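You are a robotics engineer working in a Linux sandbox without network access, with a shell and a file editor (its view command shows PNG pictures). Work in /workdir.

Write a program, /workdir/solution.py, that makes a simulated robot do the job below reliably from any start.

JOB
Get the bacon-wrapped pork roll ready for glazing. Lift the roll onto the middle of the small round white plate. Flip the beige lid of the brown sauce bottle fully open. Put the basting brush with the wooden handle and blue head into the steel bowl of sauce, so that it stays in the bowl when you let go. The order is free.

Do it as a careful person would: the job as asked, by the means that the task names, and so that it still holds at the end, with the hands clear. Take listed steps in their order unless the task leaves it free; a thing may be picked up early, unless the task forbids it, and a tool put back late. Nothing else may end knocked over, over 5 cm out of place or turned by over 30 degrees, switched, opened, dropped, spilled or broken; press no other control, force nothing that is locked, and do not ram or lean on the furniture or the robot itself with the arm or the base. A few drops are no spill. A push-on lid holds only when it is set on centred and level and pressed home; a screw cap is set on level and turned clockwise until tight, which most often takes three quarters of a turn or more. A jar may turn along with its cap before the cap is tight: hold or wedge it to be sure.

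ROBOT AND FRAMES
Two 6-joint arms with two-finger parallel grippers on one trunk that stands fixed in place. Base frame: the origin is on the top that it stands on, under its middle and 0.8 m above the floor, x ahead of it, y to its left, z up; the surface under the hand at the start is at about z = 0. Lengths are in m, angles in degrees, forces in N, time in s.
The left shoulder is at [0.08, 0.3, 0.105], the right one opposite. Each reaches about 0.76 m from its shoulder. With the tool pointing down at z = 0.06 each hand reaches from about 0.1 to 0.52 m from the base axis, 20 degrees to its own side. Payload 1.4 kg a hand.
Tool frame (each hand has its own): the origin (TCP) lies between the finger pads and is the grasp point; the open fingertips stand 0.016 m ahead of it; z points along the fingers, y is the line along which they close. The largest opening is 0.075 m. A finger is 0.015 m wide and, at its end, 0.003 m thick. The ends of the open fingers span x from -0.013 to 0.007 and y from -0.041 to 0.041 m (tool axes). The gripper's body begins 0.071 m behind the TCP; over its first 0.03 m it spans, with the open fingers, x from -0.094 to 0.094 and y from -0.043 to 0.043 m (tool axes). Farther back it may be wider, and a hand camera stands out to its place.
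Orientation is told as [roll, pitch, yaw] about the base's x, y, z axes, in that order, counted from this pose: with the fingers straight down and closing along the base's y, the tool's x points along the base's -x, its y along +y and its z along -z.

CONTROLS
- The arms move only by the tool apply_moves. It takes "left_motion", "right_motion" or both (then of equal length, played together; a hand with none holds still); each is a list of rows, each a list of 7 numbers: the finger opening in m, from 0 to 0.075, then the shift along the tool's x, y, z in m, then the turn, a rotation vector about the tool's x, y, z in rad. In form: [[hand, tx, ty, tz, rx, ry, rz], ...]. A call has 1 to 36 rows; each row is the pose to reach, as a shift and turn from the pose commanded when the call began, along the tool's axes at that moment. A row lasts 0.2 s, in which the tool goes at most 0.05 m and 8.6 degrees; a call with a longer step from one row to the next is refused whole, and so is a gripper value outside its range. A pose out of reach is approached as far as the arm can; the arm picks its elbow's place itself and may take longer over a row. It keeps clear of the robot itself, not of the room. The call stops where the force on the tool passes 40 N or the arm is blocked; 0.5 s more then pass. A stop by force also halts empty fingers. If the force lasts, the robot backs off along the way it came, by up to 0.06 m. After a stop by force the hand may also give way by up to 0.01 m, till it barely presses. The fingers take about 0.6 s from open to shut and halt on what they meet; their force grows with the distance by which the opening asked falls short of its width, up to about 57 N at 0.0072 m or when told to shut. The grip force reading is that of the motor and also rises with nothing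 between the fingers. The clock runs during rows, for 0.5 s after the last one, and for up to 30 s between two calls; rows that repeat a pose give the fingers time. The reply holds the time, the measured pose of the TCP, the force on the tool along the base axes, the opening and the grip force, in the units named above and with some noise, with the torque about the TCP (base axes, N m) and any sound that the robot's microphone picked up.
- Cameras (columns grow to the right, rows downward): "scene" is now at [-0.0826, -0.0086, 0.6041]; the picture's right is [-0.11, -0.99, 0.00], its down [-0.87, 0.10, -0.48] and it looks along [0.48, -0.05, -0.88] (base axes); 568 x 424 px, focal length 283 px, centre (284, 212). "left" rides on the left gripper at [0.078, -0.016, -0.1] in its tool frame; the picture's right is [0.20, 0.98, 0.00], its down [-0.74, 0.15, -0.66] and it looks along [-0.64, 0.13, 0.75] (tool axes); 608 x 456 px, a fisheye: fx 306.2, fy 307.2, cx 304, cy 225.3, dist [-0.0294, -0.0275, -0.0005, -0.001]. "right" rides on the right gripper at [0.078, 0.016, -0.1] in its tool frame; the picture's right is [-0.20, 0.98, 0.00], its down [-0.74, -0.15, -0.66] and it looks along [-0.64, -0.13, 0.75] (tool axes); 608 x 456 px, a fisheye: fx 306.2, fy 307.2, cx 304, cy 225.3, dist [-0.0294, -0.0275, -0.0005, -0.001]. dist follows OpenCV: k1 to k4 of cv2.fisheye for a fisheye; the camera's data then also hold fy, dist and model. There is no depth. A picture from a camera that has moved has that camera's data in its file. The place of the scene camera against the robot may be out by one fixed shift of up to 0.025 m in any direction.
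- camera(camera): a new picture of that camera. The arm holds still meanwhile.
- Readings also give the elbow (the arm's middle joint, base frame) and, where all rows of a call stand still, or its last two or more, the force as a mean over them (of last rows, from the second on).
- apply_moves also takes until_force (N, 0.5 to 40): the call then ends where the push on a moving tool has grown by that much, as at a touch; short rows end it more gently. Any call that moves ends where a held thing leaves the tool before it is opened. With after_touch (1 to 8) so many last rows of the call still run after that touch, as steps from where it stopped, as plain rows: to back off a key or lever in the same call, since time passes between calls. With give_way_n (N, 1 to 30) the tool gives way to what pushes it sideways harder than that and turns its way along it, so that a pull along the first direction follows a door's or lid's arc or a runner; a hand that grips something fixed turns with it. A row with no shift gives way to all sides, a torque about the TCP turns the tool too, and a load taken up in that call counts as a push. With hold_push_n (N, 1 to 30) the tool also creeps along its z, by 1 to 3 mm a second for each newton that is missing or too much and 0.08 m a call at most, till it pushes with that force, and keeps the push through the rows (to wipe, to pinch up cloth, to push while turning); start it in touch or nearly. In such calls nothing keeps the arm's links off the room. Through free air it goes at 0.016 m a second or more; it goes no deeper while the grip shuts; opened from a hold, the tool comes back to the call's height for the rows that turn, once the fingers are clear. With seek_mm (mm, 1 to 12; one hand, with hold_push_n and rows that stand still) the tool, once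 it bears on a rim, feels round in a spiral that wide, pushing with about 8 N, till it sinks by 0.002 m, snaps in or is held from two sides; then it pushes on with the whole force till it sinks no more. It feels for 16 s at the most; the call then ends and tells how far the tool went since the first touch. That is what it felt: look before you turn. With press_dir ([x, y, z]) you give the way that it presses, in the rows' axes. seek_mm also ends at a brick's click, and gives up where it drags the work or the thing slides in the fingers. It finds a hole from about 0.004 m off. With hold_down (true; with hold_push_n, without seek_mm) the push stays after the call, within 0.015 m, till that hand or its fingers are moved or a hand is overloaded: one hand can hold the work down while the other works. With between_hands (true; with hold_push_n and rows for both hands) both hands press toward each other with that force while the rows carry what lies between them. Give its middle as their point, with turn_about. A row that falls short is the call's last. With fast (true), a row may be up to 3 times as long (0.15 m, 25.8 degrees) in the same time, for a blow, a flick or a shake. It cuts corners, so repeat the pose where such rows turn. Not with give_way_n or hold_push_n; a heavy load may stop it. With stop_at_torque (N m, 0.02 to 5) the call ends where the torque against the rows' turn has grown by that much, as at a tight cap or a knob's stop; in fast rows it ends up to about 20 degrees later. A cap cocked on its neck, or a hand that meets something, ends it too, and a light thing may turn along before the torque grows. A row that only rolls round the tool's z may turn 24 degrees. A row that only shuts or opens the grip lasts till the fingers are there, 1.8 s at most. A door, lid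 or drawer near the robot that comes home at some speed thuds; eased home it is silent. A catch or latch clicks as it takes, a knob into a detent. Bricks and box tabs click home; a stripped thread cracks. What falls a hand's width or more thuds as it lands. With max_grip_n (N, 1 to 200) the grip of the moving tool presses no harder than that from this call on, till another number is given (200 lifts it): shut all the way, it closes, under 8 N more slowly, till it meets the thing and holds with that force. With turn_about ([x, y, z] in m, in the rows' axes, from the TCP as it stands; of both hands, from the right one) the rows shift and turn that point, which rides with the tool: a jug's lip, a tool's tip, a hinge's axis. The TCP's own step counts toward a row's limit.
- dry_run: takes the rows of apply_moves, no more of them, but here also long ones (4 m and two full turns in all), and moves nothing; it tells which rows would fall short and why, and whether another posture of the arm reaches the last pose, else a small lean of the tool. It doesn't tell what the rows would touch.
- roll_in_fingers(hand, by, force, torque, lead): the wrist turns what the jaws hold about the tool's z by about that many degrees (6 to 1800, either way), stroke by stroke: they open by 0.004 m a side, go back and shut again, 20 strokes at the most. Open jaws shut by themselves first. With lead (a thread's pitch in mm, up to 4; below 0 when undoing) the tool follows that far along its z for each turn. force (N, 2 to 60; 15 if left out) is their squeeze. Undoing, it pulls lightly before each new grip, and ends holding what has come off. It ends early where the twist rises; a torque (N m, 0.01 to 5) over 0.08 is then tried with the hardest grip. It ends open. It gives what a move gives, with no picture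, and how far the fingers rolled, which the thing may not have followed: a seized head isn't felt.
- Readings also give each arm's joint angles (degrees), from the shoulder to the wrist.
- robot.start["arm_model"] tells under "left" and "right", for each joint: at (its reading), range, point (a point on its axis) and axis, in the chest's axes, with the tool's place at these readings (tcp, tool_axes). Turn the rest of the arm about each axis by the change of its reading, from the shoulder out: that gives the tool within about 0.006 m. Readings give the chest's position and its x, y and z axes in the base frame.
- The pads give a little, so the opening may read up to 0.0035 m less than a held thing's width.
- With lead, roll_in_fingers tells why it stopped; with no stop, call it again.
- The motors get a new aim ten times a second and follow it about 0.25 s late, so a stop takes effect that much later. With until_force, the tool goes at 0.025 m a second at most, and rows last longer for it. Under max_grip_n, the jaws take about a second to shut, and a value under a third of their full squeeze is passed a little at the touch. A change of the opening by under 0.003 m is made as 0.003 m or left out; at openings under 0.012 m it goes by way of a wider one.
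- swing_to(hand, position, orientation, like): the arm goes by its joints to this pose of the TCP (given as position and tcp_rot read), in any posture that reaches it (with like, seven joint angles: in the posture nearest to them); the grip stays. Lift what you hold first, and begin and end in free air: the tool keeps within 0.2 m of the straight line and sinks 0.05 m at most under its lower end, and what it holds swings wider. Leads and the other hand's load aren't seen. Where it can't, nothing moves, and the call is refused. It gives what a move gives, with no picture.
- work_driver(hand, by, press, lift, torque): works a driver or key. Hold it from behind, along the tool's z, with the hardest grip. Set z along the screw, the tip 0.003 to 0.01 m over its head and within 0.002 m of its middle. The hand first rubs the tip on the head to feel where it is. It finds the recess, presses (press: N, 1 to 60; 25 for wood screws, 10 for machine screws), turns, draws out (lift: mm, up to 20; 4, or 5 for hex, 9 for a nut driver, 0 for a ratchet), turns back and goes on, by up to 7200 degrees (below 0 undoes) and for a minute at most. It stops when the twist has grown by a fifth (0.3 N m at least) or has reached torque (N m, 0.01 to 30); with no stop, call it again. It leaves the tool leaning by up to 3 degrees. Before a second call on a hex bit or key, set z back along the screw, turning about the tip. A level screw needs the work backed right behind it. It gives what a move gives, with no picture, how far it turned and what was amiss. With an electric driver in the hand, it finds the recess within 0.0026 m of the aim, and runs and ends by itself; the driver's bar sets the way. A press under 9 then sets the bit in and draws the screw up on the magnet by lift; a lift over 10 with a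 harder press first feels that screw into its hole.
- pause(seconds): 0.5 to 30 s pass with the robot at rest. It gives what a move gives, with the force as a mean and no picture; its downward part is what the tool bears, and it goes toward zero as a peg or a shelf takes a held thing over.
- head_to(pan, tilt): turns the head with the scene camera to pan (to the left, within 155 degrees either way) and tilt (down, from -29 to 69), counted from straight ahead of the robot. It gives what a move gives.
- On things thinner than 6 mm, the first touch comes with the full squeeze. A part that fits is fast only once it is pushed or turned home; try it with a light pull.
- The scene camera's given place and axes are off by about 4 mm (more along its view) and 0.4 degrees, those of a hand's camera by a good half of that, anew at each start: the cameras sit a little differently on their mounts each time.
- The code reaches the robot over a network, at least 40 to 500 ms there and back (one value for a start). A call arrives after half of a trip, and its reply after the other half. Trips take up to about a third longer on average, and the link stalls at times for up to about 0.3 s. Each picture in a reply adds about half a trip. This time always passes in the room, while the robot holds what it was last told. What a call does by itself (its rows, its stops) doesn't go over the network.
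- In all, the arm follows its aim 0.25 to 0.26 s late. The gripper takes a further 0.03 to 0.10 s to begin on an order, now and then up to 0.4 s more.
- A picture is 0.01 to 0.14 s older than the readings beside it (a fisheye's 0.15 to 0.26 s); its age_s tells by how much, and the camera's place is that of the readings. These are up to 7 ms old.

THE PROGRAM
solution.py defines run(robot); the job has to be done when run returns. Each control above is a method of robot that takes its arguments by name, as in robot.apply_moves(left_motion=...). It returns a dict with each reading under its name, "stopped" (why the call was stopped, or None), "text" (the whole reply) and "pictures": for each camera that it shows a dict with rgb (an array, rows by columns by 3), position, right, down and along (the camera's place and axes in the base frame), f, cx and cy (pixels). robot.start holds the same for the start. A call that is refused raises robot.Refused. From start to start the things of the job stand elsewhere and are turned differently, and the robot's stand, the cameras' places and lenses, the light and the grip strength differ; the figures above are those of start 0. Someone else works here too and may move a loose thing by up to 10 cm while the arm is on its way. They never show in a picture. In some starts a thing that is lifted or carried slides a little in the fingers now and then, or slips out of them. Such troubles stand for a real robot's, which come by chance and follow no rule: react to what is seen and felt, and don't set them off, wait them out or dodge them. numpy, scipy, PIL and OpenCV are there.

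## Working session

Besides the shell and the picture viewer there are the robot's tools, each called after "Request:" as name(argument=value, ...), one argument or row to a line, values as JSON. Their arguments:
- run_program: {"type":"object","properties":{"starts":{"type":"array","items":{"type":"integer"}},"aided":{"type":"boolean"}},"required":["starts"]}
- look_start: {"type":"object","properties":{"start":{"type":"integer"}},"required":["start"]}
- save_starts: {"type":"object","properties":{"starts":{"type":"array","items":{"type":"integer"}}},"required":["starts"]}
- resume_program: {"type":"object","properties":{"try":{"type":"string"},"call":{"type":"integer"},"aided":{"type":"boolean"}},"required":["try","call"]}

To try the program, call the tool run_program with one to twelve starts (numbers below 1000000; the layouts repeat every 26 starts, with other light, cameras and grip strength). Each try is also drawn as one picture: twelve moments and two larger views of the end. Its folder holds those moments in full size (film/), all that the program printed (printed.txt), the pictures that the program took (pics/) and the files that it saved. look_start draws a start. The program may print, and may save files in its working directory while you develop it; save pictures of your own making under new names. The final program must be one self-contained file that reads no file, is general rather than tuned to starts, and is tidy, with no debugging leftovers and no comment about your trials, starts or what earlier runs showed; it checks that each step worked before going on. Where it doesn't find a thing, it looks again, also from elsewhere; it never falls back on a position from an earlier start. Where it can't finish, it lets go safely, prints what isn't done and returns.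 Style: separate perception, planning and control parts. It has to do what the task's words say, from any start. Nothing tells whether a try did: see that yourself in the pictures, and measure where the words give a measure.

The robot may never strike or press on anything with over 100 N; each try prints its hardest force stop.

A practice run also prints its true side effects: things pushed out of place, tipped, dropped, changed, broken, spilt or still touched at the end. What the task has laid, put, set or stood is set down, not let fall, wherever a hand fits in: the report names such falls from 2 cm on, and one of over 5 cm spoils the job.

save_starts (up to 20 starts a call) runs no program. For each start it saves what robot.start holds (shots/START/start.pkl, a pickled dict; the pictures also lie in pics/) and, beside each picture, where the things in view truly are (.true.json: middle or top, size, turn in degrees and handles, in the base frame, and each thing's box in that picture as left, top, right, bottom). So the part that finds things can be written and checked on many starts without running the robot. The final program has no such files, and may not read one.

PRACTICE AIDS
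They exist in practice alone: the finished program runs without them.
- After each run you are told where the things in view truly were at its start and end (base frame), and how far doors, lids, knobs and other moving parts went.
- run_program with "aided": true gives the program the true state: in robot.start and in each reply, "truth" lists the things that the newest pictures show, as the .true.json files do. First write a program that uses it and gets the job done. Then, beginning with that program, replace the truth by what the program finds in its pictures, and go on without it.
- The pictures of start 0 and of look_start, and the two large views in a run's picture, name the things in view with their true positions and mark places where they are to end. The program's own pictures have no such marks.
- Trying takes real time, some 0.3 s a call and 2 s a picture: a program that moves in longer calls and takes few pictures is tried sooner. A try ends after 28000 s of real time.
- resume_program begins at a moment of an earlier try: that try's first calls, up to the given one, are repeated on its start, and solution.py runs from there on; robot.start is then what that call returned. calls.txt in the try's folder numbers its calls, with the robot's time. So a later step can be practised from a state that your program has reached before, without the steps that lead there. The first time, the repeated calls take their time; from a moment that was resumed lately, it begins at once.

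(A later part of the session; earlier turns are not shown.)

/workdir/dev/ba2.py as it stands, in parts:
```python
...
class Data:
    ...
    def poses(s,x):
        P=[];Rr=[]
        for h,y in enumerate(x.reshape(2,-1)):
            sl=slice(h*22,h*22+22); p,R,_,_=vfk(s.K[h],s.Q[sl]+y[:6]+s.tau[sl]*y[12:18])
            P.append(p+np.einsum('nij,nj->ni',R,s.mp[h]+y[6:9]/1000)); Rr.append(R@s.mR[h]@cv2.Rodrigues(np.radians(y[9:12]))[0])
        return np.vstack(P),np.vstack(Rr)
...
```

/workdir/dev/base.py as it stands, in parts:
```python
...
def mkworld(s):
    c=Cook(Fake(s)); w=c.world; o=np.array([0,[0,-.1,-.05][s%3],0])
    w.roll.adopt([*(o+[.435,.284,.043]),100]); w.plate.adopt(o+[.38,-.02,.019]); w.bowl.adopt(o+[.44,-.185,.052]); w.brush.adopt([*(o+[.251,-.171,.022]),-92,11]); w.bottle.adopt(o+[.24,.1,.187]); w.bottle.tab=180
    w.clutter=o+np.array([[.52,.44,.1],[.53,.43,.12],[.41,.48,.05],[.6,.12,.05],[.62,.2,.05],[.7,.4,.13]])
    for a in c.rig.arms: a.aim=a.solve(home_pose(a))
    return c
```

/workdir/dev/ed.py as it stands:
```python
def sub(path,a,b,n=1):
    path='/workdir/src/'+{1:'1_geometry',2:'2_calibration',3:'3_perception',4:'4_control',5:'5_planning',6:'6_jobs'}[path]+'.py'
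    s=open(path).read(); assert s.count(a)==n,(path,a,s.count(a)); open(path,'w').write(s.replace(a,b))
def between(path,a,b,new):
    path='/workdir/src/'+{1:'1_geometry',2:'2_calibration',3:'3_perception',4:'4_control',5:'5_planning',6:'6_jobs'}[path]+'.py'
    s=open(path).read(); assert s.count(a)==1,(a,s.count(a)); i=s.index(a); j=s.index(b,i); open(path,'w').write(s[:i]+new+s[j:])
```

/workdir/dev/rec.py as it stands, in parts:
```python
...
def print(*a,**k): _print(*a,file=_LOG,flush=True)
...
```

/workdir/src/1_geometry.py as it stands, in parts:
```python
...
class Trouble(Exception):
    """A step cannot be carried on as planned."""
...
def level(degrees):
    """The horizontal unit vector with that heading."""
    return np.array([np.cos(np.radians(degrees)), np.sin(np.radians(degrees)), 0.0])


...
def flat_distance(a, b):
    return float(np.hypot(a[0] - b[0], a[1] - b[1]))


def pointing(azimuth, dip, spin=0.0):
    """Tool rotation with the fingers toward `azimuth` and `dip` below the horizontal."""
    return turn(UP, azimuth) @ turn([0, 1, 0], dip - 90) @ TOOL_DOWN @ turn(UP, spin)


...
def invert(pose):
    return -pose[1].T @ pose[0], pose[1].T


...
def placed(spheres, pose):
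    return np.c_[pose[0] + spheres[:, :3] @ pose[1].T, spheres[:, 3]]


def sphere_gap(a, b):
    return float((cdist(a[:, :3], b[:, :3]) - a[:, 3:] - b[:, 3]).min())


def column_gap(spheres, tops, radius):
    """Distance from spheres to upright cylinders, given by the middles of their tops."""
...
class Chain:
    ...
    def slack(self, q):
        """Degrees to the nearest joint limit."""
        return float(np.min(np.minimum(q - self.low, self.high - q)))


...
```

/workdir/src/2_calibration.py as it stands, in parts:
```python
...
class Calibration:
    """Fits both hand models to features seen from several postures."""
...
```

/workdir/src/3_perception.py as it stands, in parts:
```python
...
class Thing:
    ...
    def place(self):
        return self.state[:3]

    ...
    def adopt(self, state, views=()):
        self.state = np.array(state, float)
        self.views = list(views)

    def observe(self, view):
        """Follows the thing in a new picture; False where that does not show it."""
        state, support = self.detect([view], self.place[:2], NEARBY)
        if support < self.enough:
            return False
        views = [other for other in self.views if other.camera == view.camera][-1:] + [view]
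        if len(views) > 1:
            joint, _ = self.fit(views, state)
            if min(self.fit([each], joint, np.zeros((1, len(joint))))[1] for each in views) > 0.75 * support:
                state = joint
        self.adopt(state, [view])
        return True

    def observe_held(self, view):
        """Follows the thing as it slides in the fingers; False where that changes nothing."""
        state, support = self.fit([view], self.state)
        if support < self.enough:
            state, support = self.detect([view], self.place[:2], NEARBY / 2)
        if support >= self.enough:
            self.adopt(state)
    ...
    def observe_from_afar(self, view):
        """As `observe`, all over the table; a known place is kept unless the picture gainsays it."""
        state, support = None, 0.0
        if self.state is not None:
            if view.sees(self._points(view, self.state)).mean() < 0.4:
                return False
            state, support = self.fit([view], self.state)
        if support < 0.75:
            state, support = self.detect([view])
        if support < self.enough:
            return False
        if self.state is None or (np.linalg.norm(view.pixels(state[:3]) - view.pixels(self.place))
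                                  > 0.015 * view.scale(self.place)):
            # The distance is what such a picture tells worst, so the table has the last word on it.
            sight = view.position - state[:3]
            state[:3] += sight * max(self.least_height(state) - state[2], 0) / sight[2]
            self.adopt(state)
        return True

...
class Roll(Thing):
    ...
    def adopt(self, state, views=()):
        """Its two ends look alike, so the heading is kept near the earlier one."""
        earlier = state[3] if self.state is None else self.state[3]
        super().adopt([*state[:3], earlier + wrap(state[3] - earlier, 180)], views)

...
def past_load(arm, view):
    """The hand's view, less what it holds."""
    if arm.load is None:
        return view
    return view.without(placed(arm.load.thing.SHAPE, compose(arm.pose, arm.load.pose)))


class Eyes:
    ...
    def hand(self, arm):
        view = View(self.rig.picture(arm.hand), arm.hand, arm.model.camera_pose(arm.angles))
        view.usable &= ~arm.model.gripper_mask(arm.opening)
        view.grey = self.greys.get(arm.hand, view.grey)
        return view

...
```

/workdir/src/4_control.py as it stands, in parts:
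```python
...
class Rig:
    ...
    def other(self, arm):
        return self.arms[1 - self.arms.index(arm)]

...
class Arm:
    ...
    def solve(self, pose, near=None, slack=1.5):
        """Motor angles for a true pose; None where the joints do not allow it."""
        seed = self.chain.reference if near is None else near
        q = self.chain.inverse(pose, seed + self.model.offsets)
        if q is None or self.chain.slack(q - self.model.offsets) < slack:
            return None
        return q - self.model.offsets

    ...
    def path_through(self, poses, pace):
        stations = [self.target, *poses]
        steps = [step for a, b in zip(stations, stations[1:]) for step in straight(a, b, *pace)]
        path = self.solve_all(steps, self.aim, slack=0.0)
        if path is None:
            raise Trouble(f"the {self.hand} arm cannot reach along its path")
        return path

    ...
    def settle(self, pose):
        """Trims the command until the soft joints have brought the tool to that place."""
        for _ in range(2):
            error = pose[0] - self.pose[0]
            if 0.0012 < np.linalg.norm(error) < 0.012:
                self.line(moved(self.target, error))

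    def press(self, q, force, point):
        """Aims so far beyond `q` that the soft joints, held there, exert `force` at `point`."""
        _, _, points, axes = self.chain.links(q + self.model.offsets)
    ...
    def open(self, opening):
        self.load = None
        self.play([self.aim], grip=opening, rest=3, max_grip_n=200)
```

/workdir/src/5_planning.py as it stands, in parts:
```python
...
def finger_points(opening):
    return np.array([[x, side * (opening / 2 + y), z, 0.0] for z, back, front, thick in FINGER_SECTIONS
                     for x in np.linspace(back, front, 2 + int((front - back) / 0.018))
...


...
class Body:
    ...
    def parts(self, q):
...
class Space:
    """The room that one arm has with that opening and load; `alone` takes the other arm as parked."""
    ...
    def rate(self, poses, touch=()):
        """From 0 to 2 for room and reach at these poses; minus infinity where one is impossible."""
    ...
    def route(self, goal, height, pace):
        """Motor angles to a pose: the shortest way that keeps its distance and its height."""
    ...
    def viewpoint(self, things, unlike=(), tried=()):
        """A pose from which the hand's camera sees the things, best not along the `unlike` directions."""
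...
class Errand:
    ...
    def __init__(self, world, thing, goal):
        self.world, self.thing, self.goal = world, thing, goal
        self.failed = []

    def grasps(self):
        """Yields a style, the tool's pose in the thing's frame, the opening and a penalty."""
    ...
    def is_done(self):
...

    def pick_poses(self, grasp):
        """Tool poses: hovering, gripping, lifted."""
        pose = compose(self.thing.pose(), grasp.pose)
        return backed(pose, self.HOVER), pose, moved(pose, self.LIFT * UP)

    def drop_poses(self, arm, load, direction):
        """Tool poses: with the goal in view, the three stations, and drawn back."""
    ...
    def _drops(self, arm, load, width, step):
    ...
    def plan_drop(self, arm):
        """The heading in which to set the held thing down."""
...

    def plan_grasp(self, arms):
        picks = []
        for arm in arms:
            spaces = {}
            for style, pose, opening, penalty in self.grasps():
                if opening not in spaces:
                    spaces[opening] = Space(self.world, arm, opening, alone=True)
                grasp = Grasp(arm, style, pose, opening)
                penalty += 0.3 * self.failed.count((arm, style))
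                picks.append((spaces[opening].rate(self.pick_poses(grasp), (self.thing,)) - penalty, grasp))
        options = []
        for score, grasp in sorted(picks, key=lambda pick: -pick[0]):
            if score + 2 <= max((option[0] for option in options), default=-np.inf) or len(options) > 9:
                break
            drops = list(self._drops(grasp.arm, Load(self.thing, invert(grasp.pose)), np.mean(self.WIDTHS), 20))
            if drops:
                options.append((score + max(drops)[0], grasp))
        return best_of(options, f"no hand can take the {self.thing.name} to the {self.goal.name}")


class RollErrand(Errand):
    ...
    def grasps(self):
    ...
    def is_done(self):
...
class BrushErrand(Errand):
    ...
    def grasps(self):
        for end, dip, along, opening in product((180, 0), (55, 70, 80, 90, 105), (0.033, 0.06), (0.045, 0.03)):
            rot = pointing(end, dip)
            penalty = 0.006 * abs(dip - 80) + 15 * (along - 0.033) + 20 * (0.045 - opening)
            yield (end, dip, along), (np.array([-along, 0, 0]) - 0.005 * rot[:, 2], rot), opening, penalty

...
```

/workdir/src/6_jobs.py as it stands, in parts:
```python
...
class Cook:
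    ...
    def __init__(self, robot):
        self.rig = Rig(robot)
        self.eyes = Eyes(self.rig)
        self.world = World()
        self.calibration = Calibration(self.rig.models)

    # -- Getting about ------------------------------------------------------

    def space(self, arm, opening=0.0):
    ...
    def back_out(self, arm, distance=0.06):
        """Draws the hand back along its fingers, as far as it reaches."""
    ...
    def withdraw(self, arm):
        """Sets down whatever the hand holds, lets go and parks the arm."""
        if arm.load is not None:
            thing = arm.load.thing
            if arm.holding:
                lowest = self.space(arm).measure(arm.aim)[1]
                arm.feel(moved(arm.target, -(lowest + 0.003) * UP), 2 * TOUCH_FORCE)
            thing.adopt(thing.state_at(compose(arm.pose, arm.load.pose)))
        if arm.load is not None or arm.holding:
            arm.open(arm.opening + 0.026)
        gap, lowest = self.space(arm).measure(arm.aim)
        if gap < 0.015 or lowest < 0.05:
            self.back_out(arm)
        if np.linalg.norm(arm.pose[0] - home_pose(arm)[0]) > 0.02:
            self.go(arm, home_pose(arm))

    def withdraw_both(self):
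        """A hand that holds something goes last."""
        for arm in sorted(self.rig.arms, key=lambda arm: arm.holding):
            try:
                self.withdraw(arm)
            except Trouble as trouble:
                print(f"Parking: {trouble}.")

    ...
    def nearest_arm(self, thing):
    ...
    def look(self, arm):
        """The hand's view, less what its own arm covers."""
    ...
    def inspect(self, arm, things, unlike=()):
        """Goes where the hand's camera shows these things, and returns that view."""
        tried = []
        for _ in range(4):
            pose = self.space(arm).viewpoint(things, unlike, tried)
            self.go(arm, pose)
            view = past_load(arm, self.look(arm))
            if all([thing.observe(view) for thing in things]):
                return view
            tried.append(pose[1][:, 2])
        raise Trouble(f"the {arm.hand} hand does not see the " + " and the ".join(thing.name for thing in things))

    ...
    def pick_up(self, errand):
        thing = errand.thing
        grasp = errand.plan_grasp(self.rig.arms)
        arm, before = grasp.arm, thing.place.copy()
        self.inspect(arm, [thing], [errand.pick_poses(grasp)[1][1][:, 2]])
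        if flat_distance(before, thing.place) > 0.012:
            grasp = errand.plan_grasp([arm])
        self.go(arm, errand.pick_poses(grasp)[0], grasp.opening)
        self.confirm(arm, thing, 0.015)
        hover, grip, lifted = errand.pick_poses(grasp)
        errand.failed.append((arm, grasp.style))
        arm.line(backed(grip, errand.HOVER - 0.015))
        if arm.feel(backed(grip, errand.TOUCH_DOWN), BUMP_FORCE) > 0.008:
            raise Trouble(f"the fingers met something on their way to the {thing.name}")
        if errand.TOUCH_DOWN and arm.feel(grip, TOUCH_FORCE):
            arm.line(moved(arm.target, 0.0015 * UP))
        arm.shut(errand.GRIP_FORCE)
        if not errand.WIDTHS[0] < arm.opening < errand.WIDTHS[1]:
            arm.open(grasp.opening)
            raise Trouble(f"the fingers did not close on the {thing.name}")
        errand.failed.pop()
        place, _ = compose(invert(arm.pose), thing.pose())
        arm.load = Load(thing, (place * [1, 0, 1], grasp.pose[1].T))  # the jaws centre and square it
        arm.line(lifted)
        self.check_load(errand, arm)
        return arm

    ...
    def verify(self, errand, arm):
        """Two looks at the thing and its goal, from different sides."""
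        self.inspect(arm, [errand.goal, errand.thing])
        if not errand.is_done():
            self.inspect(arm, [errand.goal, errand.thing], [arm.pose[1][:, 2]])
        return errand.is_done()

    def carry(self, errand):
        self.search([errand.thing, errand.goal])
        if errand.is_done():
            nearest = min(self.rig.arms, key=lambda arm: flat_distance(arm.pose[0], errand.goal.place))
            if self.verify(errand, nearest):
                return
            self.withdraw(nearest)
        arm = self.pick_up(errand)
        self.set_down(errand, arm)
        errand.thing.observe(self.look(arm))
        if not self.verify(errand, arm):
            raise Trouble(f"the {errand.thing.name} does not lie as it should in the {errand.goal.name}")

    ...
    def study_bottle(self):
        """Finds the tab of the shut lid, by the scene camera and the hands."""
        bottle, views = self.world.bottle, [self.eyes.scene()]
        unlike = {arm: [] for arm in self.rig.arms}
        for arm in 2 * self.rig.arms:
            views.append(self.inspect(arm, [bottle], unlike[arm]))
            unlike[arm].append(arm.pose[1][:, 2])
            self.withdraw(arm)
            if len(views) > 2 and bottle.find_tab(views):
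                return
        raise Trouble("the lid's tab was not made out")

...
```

View /workdir/runs/019_start17/film.png

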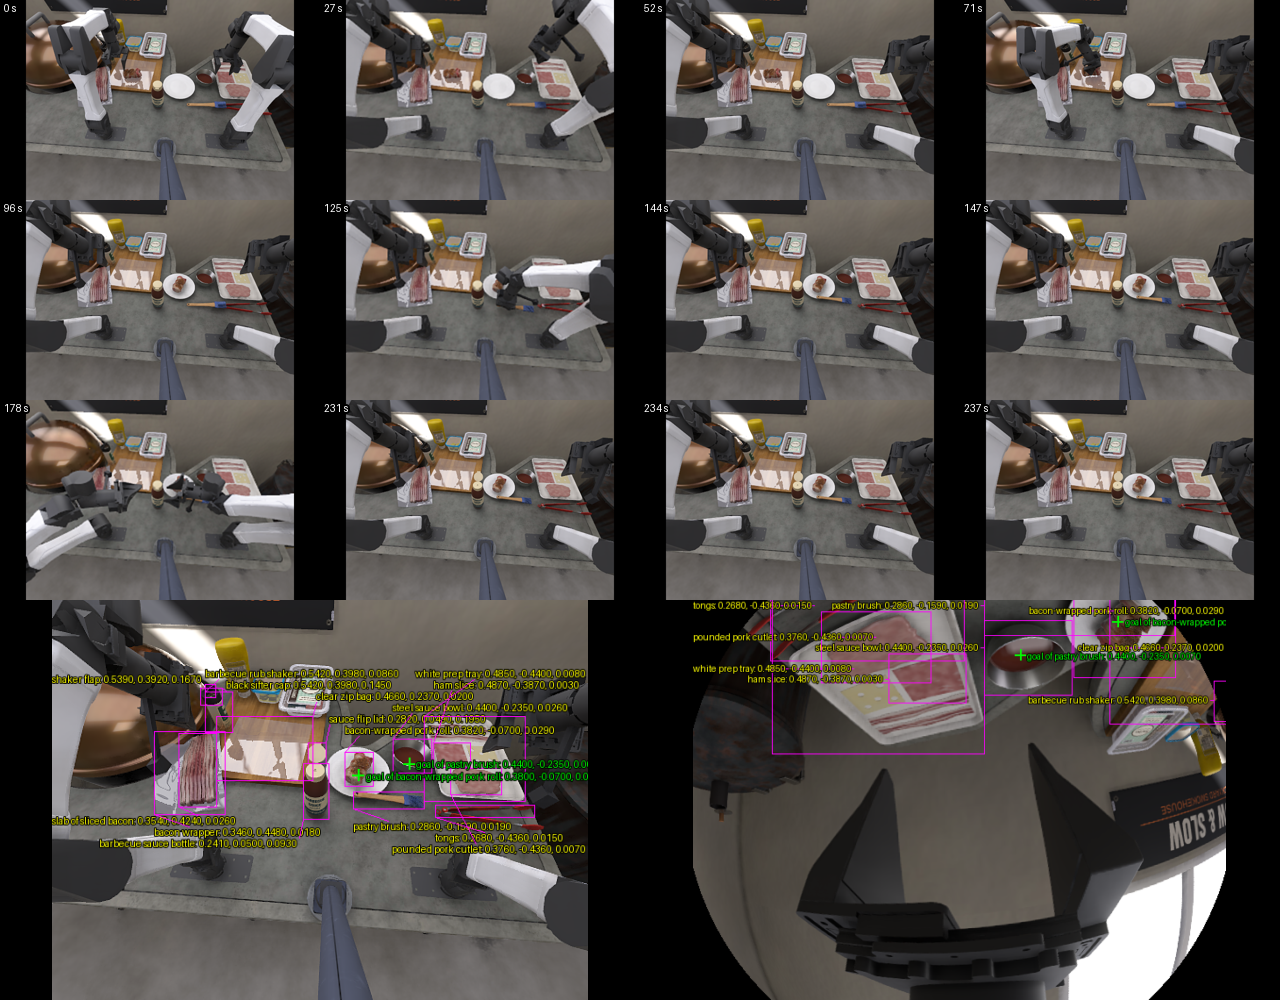

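```bash
cd /workdir && cat > /tmp/e.py <<'EOF'
exec(open('/workdir/dev/ed.py').read())
sub(3,'''        views = [other for other in self.views if other.camera == view.camera][-1:] + [view]
        if len(views) > 1:
            joint, _ = self.fit(views, state)
            if min(self.fit([each], joint, np.zeros((1, len(joint))))[1] for each in views) > 0.75 * support:
                state = joint
        self.adopt(state, [view])
        return True
''','''        views = [other for other in self.views if other.camera == view.camera][-1:] + [view]
        if len(views) > 1:
            joint, _ = self.fit(views, state)
            if min(self.fit([each], joint, np.zeros((1, len(joint))))[1] for each in views) > 0.75 * support:
                state = joint
        self.adopt(self._grounded(view, state, 0.005), [view])
        return True

    def _grounded(self, view, state, leeway):
        """The distance is what a picture tells worst, so the table has the last word on it."""
        sight = view.position - state[:3]
        sunk = max(self.least_height(state) - leeway - state[2], 0)
        return np.r_[state[:3] + sight * sunk / max(sight[2], 0.05), state[3:]]
''')
between(3,'''            # The distance is what such a picture tells worst''','''        return True

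    def least_height''','''            self.adopt(self._grounded(view, state, 0.0))
''')
# planner
sub(5,'''                penalty += 0.3 * self.failed.count((arm, style))
                picks.append((spaces[opening].rate(self.pick_poses(grasp), (self.thing,)) - penalty, grasp))
''','''                poses = self.pick_poses(grasp)
                # The fingers had better miss the plate, but may come down on it as on the table.
                graze = max(0.0, 0.01 - plate.gap(placed(finger_points(opening), poses[1])))
                penalty += 70 * graze + 0.3 * self.failed.count((arm, style))
                picks.append((spaces[opening].rate(poses, (self.thing, plate)) - penalty, grasp))
''')
sub(5,'''    def plan_grasp(self, arms):
        picks = []
''','''    def plan_grasp(self, arms):
        plate, picks = self.world.plate, []
''')
sub(5,'''        for end, dip, along, opening in product((180, 0), (55, 70, 80, 90, 105), (0.033, 0.06), (0.045, 0.03)):
            rot = pointing(end, dip)
            penalty = 0.006 * abs(dip - 80) + 15 * (along - 0.033) + 20 * (0.045 - opening)
''','''        for end, dip, along, opening in product((180, 0), (55, 70, 80, 90, 105), (0.033, 0.057, 0.08), (0.045, 0.03)):
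            rot = pointing(end, dip)
            penalty = 0.006 * abs(dip - 80) + 15 * (along - 0.033) + 20 * (0.045 - opening)
''')
sub(5,'''        self.failed = []
''','''        self.failed = []
        self.released = False  # whether the hand has set it down at its goal
''')
sub(5,'''    def pick_poses(self, grasp):''','''    def approaches(self):
        """The directions in which the fingers are likely to come."""
        return [pointing(self.thing.state[3] + end, 75)[:, 2] for end in (0, 180)]

    def pick_poses(self, grasp):''')
between(6,'''        grasp = errand.plan_grasp(self.rig.arms)
        arm, before''','''        self.go(arm, errand.pick_poses(grasp)[0], grasp.opening)''','''        arm = self.nearest_arm(thing)
        self.inspect(arm, [thing], errand.approaches())
        grasp = errand.plan_grasp(self.rig.arms)
        if grasp.arm is not arm:
            self.withdraw(arm)
            arm = grasp.arm
            self.inspect(arm, [thing], errand.approaches())
            grasp = errand.plan_grasp([arm])
''')
sub(6,'''        errand.failed.pop()
''','''        errand.failed.pop()
        errand.released = False
''')
sub(6,'''        arm.open(arm.opening + 0.026)
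        self.back_out(arm)

    def verify''','''        arm.open(arm.opening + 0.026)
        errand.released = True
        self.back_out(arm)

    def verify''')
between(6,'''        if errand.is_done():
            nearest =''','''        arm = self.pick_up(errand)''','''        if errand.released and errand.is_done():
            arm = self.nearest_arm(errand.goal)
            if self.verify(errand, arm):
                return
            self.withdraw(arm)
''')
between(6,'''        """Goes where the hand's camera shows these things, and returns that view."""''','''        raise Trouble(f"the {arm.hand} hand does not see''','''        """Goes where the hand's camera shows these things, best from a new side, and returns that view."""
        sights = self.sights.setdefault((arm, things[0]), [])
        earlier = len(sights)
        for _ in range(4):
            pose = self.space(arm).viewpoint(things, [*unlike, *sights[:earlier][-2:]], sights[earlier:])
            sights.append(pose[1][:, 2])
            self.go(arm, pose)
            view = past_load(arm, self.look(arm))
            if all([thing.observe(view) for thing in things]):
                return view
''')
sub(6,'''        self.calibration = Calibration(self.rig.models)
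''','''        self.calibration = Calibration(self.rig.models)
        self.sights = {}  # per arm and thing: the directions in which the hand has looked at it
''')
between(6,'''        self.inspect(arm, [errand.goal, errand.thing])
        if not errand.is_done():''','''    def carry(''','''        for _ in range(2):
            self.inspect(arm, [errand.goal, errand.thing])
            if errand.is_done():
                return True
        return False

''')
sub(6,'''        """Two looks at the thing and its goal, from different sides."""''','''        """Looks at the thing and its goal, and in case of doubt again from another side."""''')
between(6,'''        unlike = {arm: [] for arm in self.rig.arms}''','''            self.withdraw(arm)
            if len(views) > 2''','''        for arm in 2 * self.rig.arms:
            views.append(self.inspect(arm, [bottle]))
''')
EOF
python3 /tmp/e.py
cat > dev/t12.py <<'EOF'
exec(open('/workdir/dev/base.py').read())
import sys
mode=sys.argv[1]; N=int(sys.argv[2]); rng=np.random.default_rng(int(sys.argv[3]))
def rest(w,x,y,h):
    """drop a rod on a height field"""
    b=w.brush; s=np.linspace(-.1,.1,41); P=np.array([x,y,0])+s[:,None]*level(h)
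    def H(p):
        z=0
        r=flat_distance(p,w.plate.place)
        if r<.106: z=max(z,np.interp(r,[0,.06,.1,.106],[.006,.006,.019,.017]))
        r=flat_distance(p,w.bowl.place)
        if r<.064: z=max(z,np.interp(r,[0,.04,.054,.06,.064],[.003,.003,.05,.052,.05]))
        d=p-w.roll.place; a=d@level(w.roll.state[3]); c=d@level(w.roll.state[3]+90)
        if abs(a)<.046 and abs(c)<.03: z=max(z,w.roll.place[2]+np.sqrt(max(.03**2-c*c,0))*.9)
        if flat_distance(p,w.bottle.place)<.04: z=1
        return z
    z=np.array([H(p) for p in P])+.005
    if z.max()>.5: return None
    best=min(((np.max(z-np.tan(np.radians(a))*s),a) for a in np.arange(-30,31,1.)))
    return [x,y,best[0],h,best[1]]
fails=[];T=[]
for i in range(N):
    s=i%3; c=mkworld(s); w=c.world; o=np.array([0,[0,-.1,-.05][s%3],0])
    w.roll.adopt([*(w.plate.place+[0,0,.011]),rng.uniform(140,180)])
    while True:
        if mode=='move':
            r=.1*np.sqrt(rng.uniform(.1,1)); p=w.brush.place+r*level(rng.uniform(0,360)); st=rest(w,p[0],p[1],-92+rng.uniform(-45,45))
            if st is None or st[2]>.006: continue
        else:
            end=w.bowl.place+[0,.08,0]; t=rng.uniform(0,1); p=w.brush.place*(1-t)+end*t+rng.normal(0,.02,3); st=rest(w,p[0],p[1],-92+rng.normal(0,20))
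            if st is None: continue
        break
    w.brush.adopt(st); e=BrushErrand(w); t=time.time(); stage='view'
    try:
        arm=c.nearest_arm(w.brush); sp=c.space(arm); vp=sp.viewpoint([w.brush],e.approaches()); stage='route view'; r=sp.route(vp,CRUISE_HEIGHT,BRISK)
        stage='grasp'; g=e.plan_grasp(c.rig.arms)
        if g.arm is arm: arm.aim=r[-1]
        arm=g.arm; P=e.pick_poses(g); stage='route hover'; r=c.space(arm,g.opening).route(P[0],CRUISE_HEIGHT,BRISK); arm.aim=r[-1]
        stage='line'; arm.aim=arm.path_through([P[1],P[2]],GENTLE)[-1]
        arm.load=Load(e.thing,invert(g.pose)); c.rig.reply[arm.hand+'_gripper_width']=.016; stage='drop'; d=e.plan_drop(arm); D=e.drop_poses(arm,arm.load,d)
        stage='route carry'; r3=c.space(arm).route(D[0],CARRY_HEIGHT,GENTLE)
        graze=w.plate.gap(placed(finger_points(g.opening),P[1]))
        print(s,np.round(np.array(st)-[*o,0,0],3),arm.hand[0],g.style,g.opening,'graze',round(graze,3),d,len(r3),round(time.time()-t,1),flush=True)
    except Trouble as x: print(s,np.round(np.array(st)-[*o,0,0],3),'FAIL',stage,x,round(time.time()-t,1),flush=True)
EOF
(python3 dev/t12.py move 60 1 > /tmp/m1.txt 2>&1 &  python3 dev/t12.py drop 60 2 > /tmp/m2.txt 2>&1; wait); grep -c . /tmp/m1.txt /tmp/m2.txt; grep FAIL /tmp/m1.txt /tmp/m2.txt; head -12 /tmp/m1.txt; head -25 /tmp/m2.txt
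```

```text
/tmp/m1.txt:60
/tmp/m2.txt:60
/tmp/m1.txt:1 [   0.153   -0.181    0.005 -126.572    0.   ] FAIL view the right hand has no view of the brush 0.1
/tmp/m1.txt:2 [  0.183  -0.229   0.005 -54.443   0.   ] FAIL grasp no hand can take the brush to the bowl 0.8
/tmp/m1.txt:0 [   0.193   -0.22     0.005 -133.95     0.   ] FAIL route view no free way was found for the right arm 0.3
/tmp/m2.txt:2 [  0.44   -0.098   0.047 -86.319  20.   ] FAIL grasp no hand can take the brush to the bowl 0.7
/tmp/m2.txt:0 [   0.483   -0.101    0.043 -107.421   21.   ] FAIL grasp no hand can take the brush to the bowl 1.0
/tmp/m2.txt:2 [   0.446   -0.058    0.043 -101.127   11.   ] FAIL grasp no hand can take the brush to the bowl 2.4
/tmp/m2.txt:0 [  0.416  -0.073   0.06  -70.055  -3.   ] FAIL grasp no hand can take the brush to the bowl 0.8
0 [  0.196  -0.142   0.005 -62.507   0.   ] r (180, 80, 0.033) 0.045 graze 0.078 280 22 1.8
1 [  0.214  -0.104   0.005 -66.041   0.   ] r (180, 80, 0.033) 0.045 graze 0.048 260 22 1.5
2 [  0.247  -0.118   0.005 -69.467   0.   ] r (180, 80, 0.033) 0.045 graze 0.026 270 20 1.5
0 [  0.324  -0.18    0.005 -50.451   0.   ] r (180, 80, 0.033) 0.045 graze 0.022 280 15 1.5
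1 [   0.153   -0.181    0.005 -126.572    0.   ] FAIL view the right hand has no view of the brush 0.1
2 [  0.183  -0.229   0.005 -54.443   0.   ] FAIL grasp no hand can take the brush to the bowl 0.8
0 [   0.178   -0.152    0.005 -131.389    0.   ] r (180, 80, 0.057) 0.045 graze 0.055 260 20 1.6
1 [   0.173   -0.222    0.005 -113.591    0.   ] r (180, 80, 0.057) 0.045 graze 0.073 250 22 1.6
2 [  0.176  -0.176   0.005 -69.227   0.   ] r (180, 80, 0.057) 0.045 graze 0.104 260 24 1.6
0 [  0.214  -0.255   0.005 -66.161   0.   ] r (180, 80, 0.033) 0.045 graze 0.117 280 20 1.7
1 [  0.311  -0.242   0.005 -58.112   0.   ] r (0, 90, 0.033) 0.045 graze 0.077 270 13 1.8
2 [   0.295   -0.245    0.005 -111.631    0.   ] r (180, 80, 0.033) 0.045 graze 0.065 250 15 1.9
0 [  0.299  -0.2     0.005 -69.117   0.   ] r (180, 80, 0.033) 0.045 graze 0.037 280 15 1.9
1 [  0.267  -0.178   0.005 -98.211   0.   ] r (180, 80, 0.033) 0.045 graze 0.035 260 16 1.7
2 [   0.387   -0.129    0.035 -104.144  -16.   ] r (180, 80, 0.057) 0.045 graze 0.022 260 8 1.6
0 [  0.303  -0.155   0.016 -83.79   -6.   ] r (180, 80, 0.033) 0.045 graze 0.008 280 14 1.8
1 [   0.467   -0.143    0.056 -122.097   -8.   ] r (180, 80, 0.057) 0.045 graze 0.036 240 6 1.3
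2 [  0.44   -0.098   0.047 -86.319  20.   ] FAIL grasp no hand can take the brush to the bowl 0.7
0 [  0.341  -0.14    0.043 -55.972  11.   ] r (180, 80, 0.033) 0.045 graze 0.005 280 13 1.6
1 [  0.334  -0.119   0.022 -65.513  -9.   ] r (180, 80, 0.033) 0.045 graze 0.01 260 14 1.5
2 [  0.279  -0.197   0.005 -67.685   0.   ] r (180, 80, 0.033) 0.045 graze 0.045 270 16 1.8
0 [   0.483   -0.101    0.043 -107.421   21.   ] FAIL grasp no hand can take the brush to the bowl 1.0
1 [   0.282   -0.161    0.016 -113.327   -6.   ] r (180, 80, 0.033) 0.045 graze 0.027 250 16 1.6
2 [  0.367  -0.137   0.031 -92.179 -14.   ] r (180, 80, 0.057) 0.045 graze 0.02 260 13 1.2
0 [  0.366  -0.155   0.049 -56.664  16.   ] r (180, 80, 0.033) 0.045 graze 0.009 190 31 1.7
1 [  0.253  -0.182   0.005 -94.093   0.   ] r (180, 80, 0.033) 0.045 graze 0.043 260 18 1.8
2 [   0.235   -0.167    0.005 -108.722    0.   ] r (180, 80, 0.033) 0.045 graze 0.045 250 18 1.5
0 [  0.263  -0.184   0.005 -91.052   0.   ] r (180, 80, 0.033) 0.045 graze 0.039 270 16 1.6
1 [  0.277  -0.174   0.014 -97.259  -5.   ] r (180, 80, 0.033) 0.045 graze 0.034 260 16 2.5
2 [   0.446   -0.058    0.043 -101.127   11.   ] FAIL grasp no hand can take the brush to the bowl 2.4
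0 [   0.305   -0.178    0.016 -131.368   -6.   ] r (180, 80, 0.033) 0.045 graze 0.028 230 14 2.1
1 [  0.242  -0.134   0.005 -91.084   0.   ] r (180, 80, 0.033) 0.045 graze 0.025 260 18 2.5
2 [   0.321   -0.131    0.03  -105.355  -13.   ] r (180, 80, 0.057) 0.045 graze 0.01 250 15 1.4
0 [  0.301  -0.156   0.005 -78.181   0.   ] r (180, 80, 0.033) 0.03 graze 0.009 280 15 1.9
1 [  0.298  -0.167   0.016 -92.974  -6.   ] r (180, 80, 0.033) 0.045 graze 0.02 260 14 1.8
2 [  0.362  -0.123   0.034 -84.934 -16.   ] r (180, 80, 0.033) 0.045 graze 0.011 270 13 1.6
0 [  0.416  -0.073   0.06  -70.055  -3.   ] FAIL grasp no hand can take the brush to the bowl 0.8
```

```bash
cd /workdir && cat > dev/t13.py <<'EOF'
exec(open('/workdir/dev/base.py').read())
def why(sp,poses,touch):
    arm=sp.arm; near=None
    for k,p in enumerate(poses):
        q=arm.solve(p,near,-90)
        if q is None: return f'{k}:reach'
        if arm.chain.slack(q)<LEAST_SLACK: return f'{k}:j{np.argmin(np.minimum(q-arm.chain.low,arm.chain.high-q))}'
        near=q
        ends,hand,links=sp.body.parts(q); rest=np.vstack([hand,links]); whole=np.vstack([ends,rest]); tool=whole[:len(ends)+len(hand)]
        g={'low':(hand[:,2]-hand[:,3]).min()-LOW_THINGS,'trunk':column_gap(tool,*TRUNK),'self':sphere_gap(tool,links[:7]),'other':sphere_gap(whole,sp.other),'clut':column_gap(tool,sp.world.clutter,.005)}
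        g.update({t.name:t.gap(rest if t in touch else whole) for t in sp.things})
        n=min(g,key=g.get)
        if g[n]<LEAST_GAP: return f'{k}:{n}{g[n]*1000:.0f}'
    return 'ok'
if __name__=='__main__':
  for s,st in [(2,[0.183,-0.229,0.005,-54.443,0]),(2,[0.44,-0.098,0.047,-86.319,20]),(0,[0.483,-0.101,0.043,-107.421,21]),(2,[0.446,-0.058,0.043,-101.127,11]),(0,[0.416,-0.073,0.06,-70.055,-3])]:
    c=mkworld(s); w=c.world; o=np.array([0,[0,-.1,-.05][s%3],0,0,0]); w.roll.adopt([*(w.plate.place+[0,0,.011]),160]); w.brush.adopt(st+o); e=BrushErrand(w); print(s,st)
    for arm in c.rig.arms:
        out=[]
        for style,pose,op,pen in e.grasps():
            if op!=.03: continue
            g=Grasp(arm,style,pose,op); r=why(Space(w,arm,op,alone=True),e.pick_poses(g),(e.thing,w.plate))
            if r=='ok': r='OK drops%d'%len(list(e._drops(arm,Load(e.thing,invert(pose)),.016,20)))
            out.append(f'{style[0]},{style[1]},{style[2]*1000:.0f}={r}')
        print('  ',arm.hand,' '.join(out))
  a=c.rig.arms[1].chain; print(a.low,a.high,a.points)
EOF
python3 dev/t13.py
```

```text
2 [0.183, -0.229, 0.005, -54.443, 0]
   left 180,55,33=0:reach 180,55,57=0:reach 180,55,80=0:reach 180,70,33=0:reach 180,70,57=0:reach 180,70,80=0:reach 180,80,33=0:reach 180,80,57=0:reach 180,80,80=0:reach 180,90,33=0:reach 180,90,57=0:reach 180,90,80=0:reach 180,105,33=0:reach 180,105,57=0:reach 180,105,80=0:reach 0,55,33=1:other-0 0,55,57=1:other-0 0,55,80=1:other3 0,70,33=0:reach 0,70,57=0:other-12 0,70,80=1:other-0 0,80,33=0:reach 0,80,57=0:reach 0,80,80=0:reach 0,90,33=0:reach 0,90,57=0:reach 0,90,80=0:reach 0,105,33=0:reach 0,105,57=0:reach 0,105,80=0:reach
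   right 180,55,33=0:j5 180,55,57=0:j5 180,55,80=0:j5 180,70,33=0:j5 180,70,57=1:self-3 180,70,80=0:self4 180,80,33=1:self-4 180,80,57=1:self-2 180,80,80=0:self5 180,90,33=1:self-1 180,90,57=1:self-1 180,90,80=1:self3 180,105,33=1:self2 180,105,57=1:self5 180,105,80=OK drops2 0,55,33=0:j5 0,55,57=0:j5 0,55,80=0:j5 0,70,33=0:self4 0,70,57=1:self-3 0,70,80=0:j5 0,80,33=1:self-1 0,80,57=1:self-3 0,80,80=1:self-3 0,90,33=1:self2 0,90,57=1:self-1 0,90,80=1:self-1 0,105,33=OK drops4 0,105,57=1:self4 0,105,80=1:self3
2 [0.44, -0.098, 0.047, -86.319, 20]
   left 180,55,33=0:reach 180,55,57=0:reach 180,55,80=0:reach 180,70,33=0:reach 180,70,57=0:reach 180,70,80=0:reach 180,80,33=0:reach 180,80,57=0:j5 180,80,80=0:j5 180,90,33=0:j5 180,90,57=0:j5 180,90,80=0:j5 180,105,33=0:j5 180,105,57=0:j5 180,105,80=0:j5 0,55,33=1:low-8 0,55,57=1:low-16 0,55,80=1:low-24 0,70,33=1:roll-1 0,70,57=1:roll-17 0,70,80=1:roll-20 0,80,33=1:roll4 0,80,57=1:roll-17 0,80,80=1:roll-20 0,90,33=0:reach 0,90,57=0:reach 0,90,80=1:roll-19 0,105,33=0:reach 0,105,57=0:reach 0,105,80=0:reach
   right 180,55,33=1:roll4 180,55,57=1:roll-17 180,55,80=1:roll-17 180,70,33=0:j3 180,70,57=0:j3 180,70,80=0:j3 180,80,33=0:j3 180,80,57=0:j3 180,80,80=0:reach 180,90,33=0:reach 180,90,57=0:reach 180,90,80=0:reach 180,105,33=0:reach 180,105,57=0:reach 180,105,80=0:reach 0,55,33=0:reach 0,55,57=0:reach 0,55,80=0:reach 0,70,33=0:reach 0,70,57=0:reach 0,70,80=0:reach 0,80,33=0:reach 0,80,57=0:reach 0,80,80=0:reach 0,90,33=0:j3 0,90,57=0:j3 0,90,80=0:j3 0,105,33=0:j3 0,105,57=1:roll-16 0,105,80=1:roll-18
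0 [0.483, -0.101, 0.043, -107.421, 21]
   left 180,55,33=0:reach 180,55,57=0:reach 180,55,80=0:reach 180,70,33=0:reach 180,70,57=0:reach 180,70,80=0:reach 180,80,33=0:reach 180,80,57=0:reach 180,80,80=0:reach 180,90,33=0:reach 180,90,57=0:reach 180,90,80=0:reach 180,105,33=0:reach 180,105,57=0:reach 180,105,80=0:reach 0,55,33=0:reach 0,55,57=0:reach 0,55,80=0:reach 0,70,33=0:reach 0,70,57=0:reach 0,70,80=0:reach 0,80,33=0:reach 0,80,57=0:reach 0,80,80=0:reach 0,90,33=0:reach 0,90,57=0:reach 0,90,80=0:reach 0,105,33=0:reach 0,105,57=0:reach 0,105,80=0:reach
   right 180,55,33=0:j3 180,55,57=0:reach 180,55,80=0:reach 180,70,33=0:reach 180,70,57=0:reach 180,70,80=0:reach 180,80,33=0:reach 180,80,57=0:reach 180,80,80=0:reach 180,90,33=0:reach 180,90,57=0:reach 180,90,80=0:reach 180,105,33=0:reach 180,105,57=0:reach 180,105,80=0:reach 0,55,33=0:reach 0,55,57=0:reach 0,55,80=0:reach 0,70,33=0:reach 0,70,57=0:reach 0,70,80=0:reach 0,80,33=0:reach 0,80,57=0:reach 0,80,80=0:reach 0,90,33=0:reach 0,90,57=0:reach 0,90,80=0:reach 0,105,33=0:reach 0,105,57=0:reach 0,105,80=0:reach
2 [0.446, -0.058, 0.043, -101.127, 11]
   left 180,55,33=0:reach 180,55,57=0:reach 180,55,80=0:reach 180,70,33=0:reach 180,70,57=0:reach 180,70,80=0:reach 180,80,33=0:reach 180,80,57=0:reach 180,80,80=0:reach 180,90,33=0:reach 180,90,57=0:reach 180,90,80=0:j3 180,105,33=1:roll-2 180,105,57=OK drops0 180,105,80=OK drops0 0,55,33=1:roll-2 0,55,57=OK drops0 0,55,80=OK drops0 0,70,33=0:reach 0,70,57=OK drops0 0,70,80=OK drops0 0,80,33=0:reach 0,80,57=0:reach 0,80,80=0:reach 0,90,33=0:reach 0,90,57=0:reach 0,90,80=0:reach 0,105,33=0:reach 0,105,57=0:reach 0,105,80=0:reach
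   right 180,55,33=1:roll-4 180,55,57=1:roll4 180,55,80=OK drops0 180,70,33=0:j3 180,70,57=0:j3 180,70,80=0:reach 180,80,33=0:reach 180,80,57=0:reach 180,80,80=0:reach 180,90,33=0:reach 180,90,57=0:reach 180,90,80=0:reach 180,105,33=0:reach 180,105,57=0:reach 180,105,80=0:reach 0,55,33=0:reach 0,55,57=0:reach 0,55,80=0:reach 0,70,33=0:reach 0,70,57=0:reach 0,70,80=0:reach 0,80,33=0:reach 0,80,57=0:reach 0,80,80=0:reach 0,90,33=0:j3 0,90,57=0:reach 0,90,80=0:reach 0,105,33=0:j5 0,105,57=0:j5 0,105,80=0:j5
0 [0.416, -0.073, 0.06, -70.055, -3]
   left 180,55,33=0:reach 180,55,57=0:reach 180,55,80=0:reach 180,70,33=0:reach 180,70,57=0:reach 180,70,80=0:reach 180,80,33=0:reach 180,80,57=0:reach 180,80,80=0:reach 180,90,33=0:reach 180,90,57=0:j5 180,90,80=0:j5 180,105,33=0:j5 180,105,57=0:j5 180,105,80=0:j5 0,55,33=1:roll-4 0,55,57=1:roll-6 0,55,80=1:roll-3 0,70,33=1:roll-5 0,70,57=1:roll-7 0,70,80=1:roll-1 0,80,33=0:reach 0,80,57=0:reach 0,80,80=0:j3 0,90,33=0:reach 0,90,57=0:reach 0,90,80=0:reach 0,105,33=0:reach 0,105,57=0:reach 0,105,80=0:reach
   right 180,55,33=1:roll-5 180,55,57=1:roll-7 180,55,80=1:roll-1 180,70,33=1:roll-4 180,70,57=1:roll-6 180,70,80=1:roll-3 180,80,33=0:j3 180,80,57=0:j3 180,80,80=0:j3 180,90,33=0:j3 180,90,57=0:j3 180,90,80=0:reach 180,105,33=0:reach 180,105,57=0:reach 180,105,80=0:reach 0,55,33=0:reach 0,55,57=0:reach 0,55,80=0:reach 0,70,33=0:j3 0,70,57=0:reach 0,70,80=0:reach 0,80,33=0:j3 0,80,57=0:j3 0,80,80=0:j3 0,90,33=0:j3 0,90,57=0:j3 0,90,80=0:j3 0,105,33=1:roll-4 0,105,57=1:roll-5 0,105,80=1:roll-1
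[-148.  -88.    2.  -88.    2. -118.] [173. 118. 175.  88. 178. 118.] [[ 0.0598 -0.3     0.0643]
 [ 0.0798 -0.2999  0.1052]
 [ 0.1904 -0.2994  0.345 ]
 [ 0.4412 -0.2984  0.3717]
 [ 0.4814 -0.2983  0.2981]
 [ 0.4422 -0.2983  0.2624]]
```

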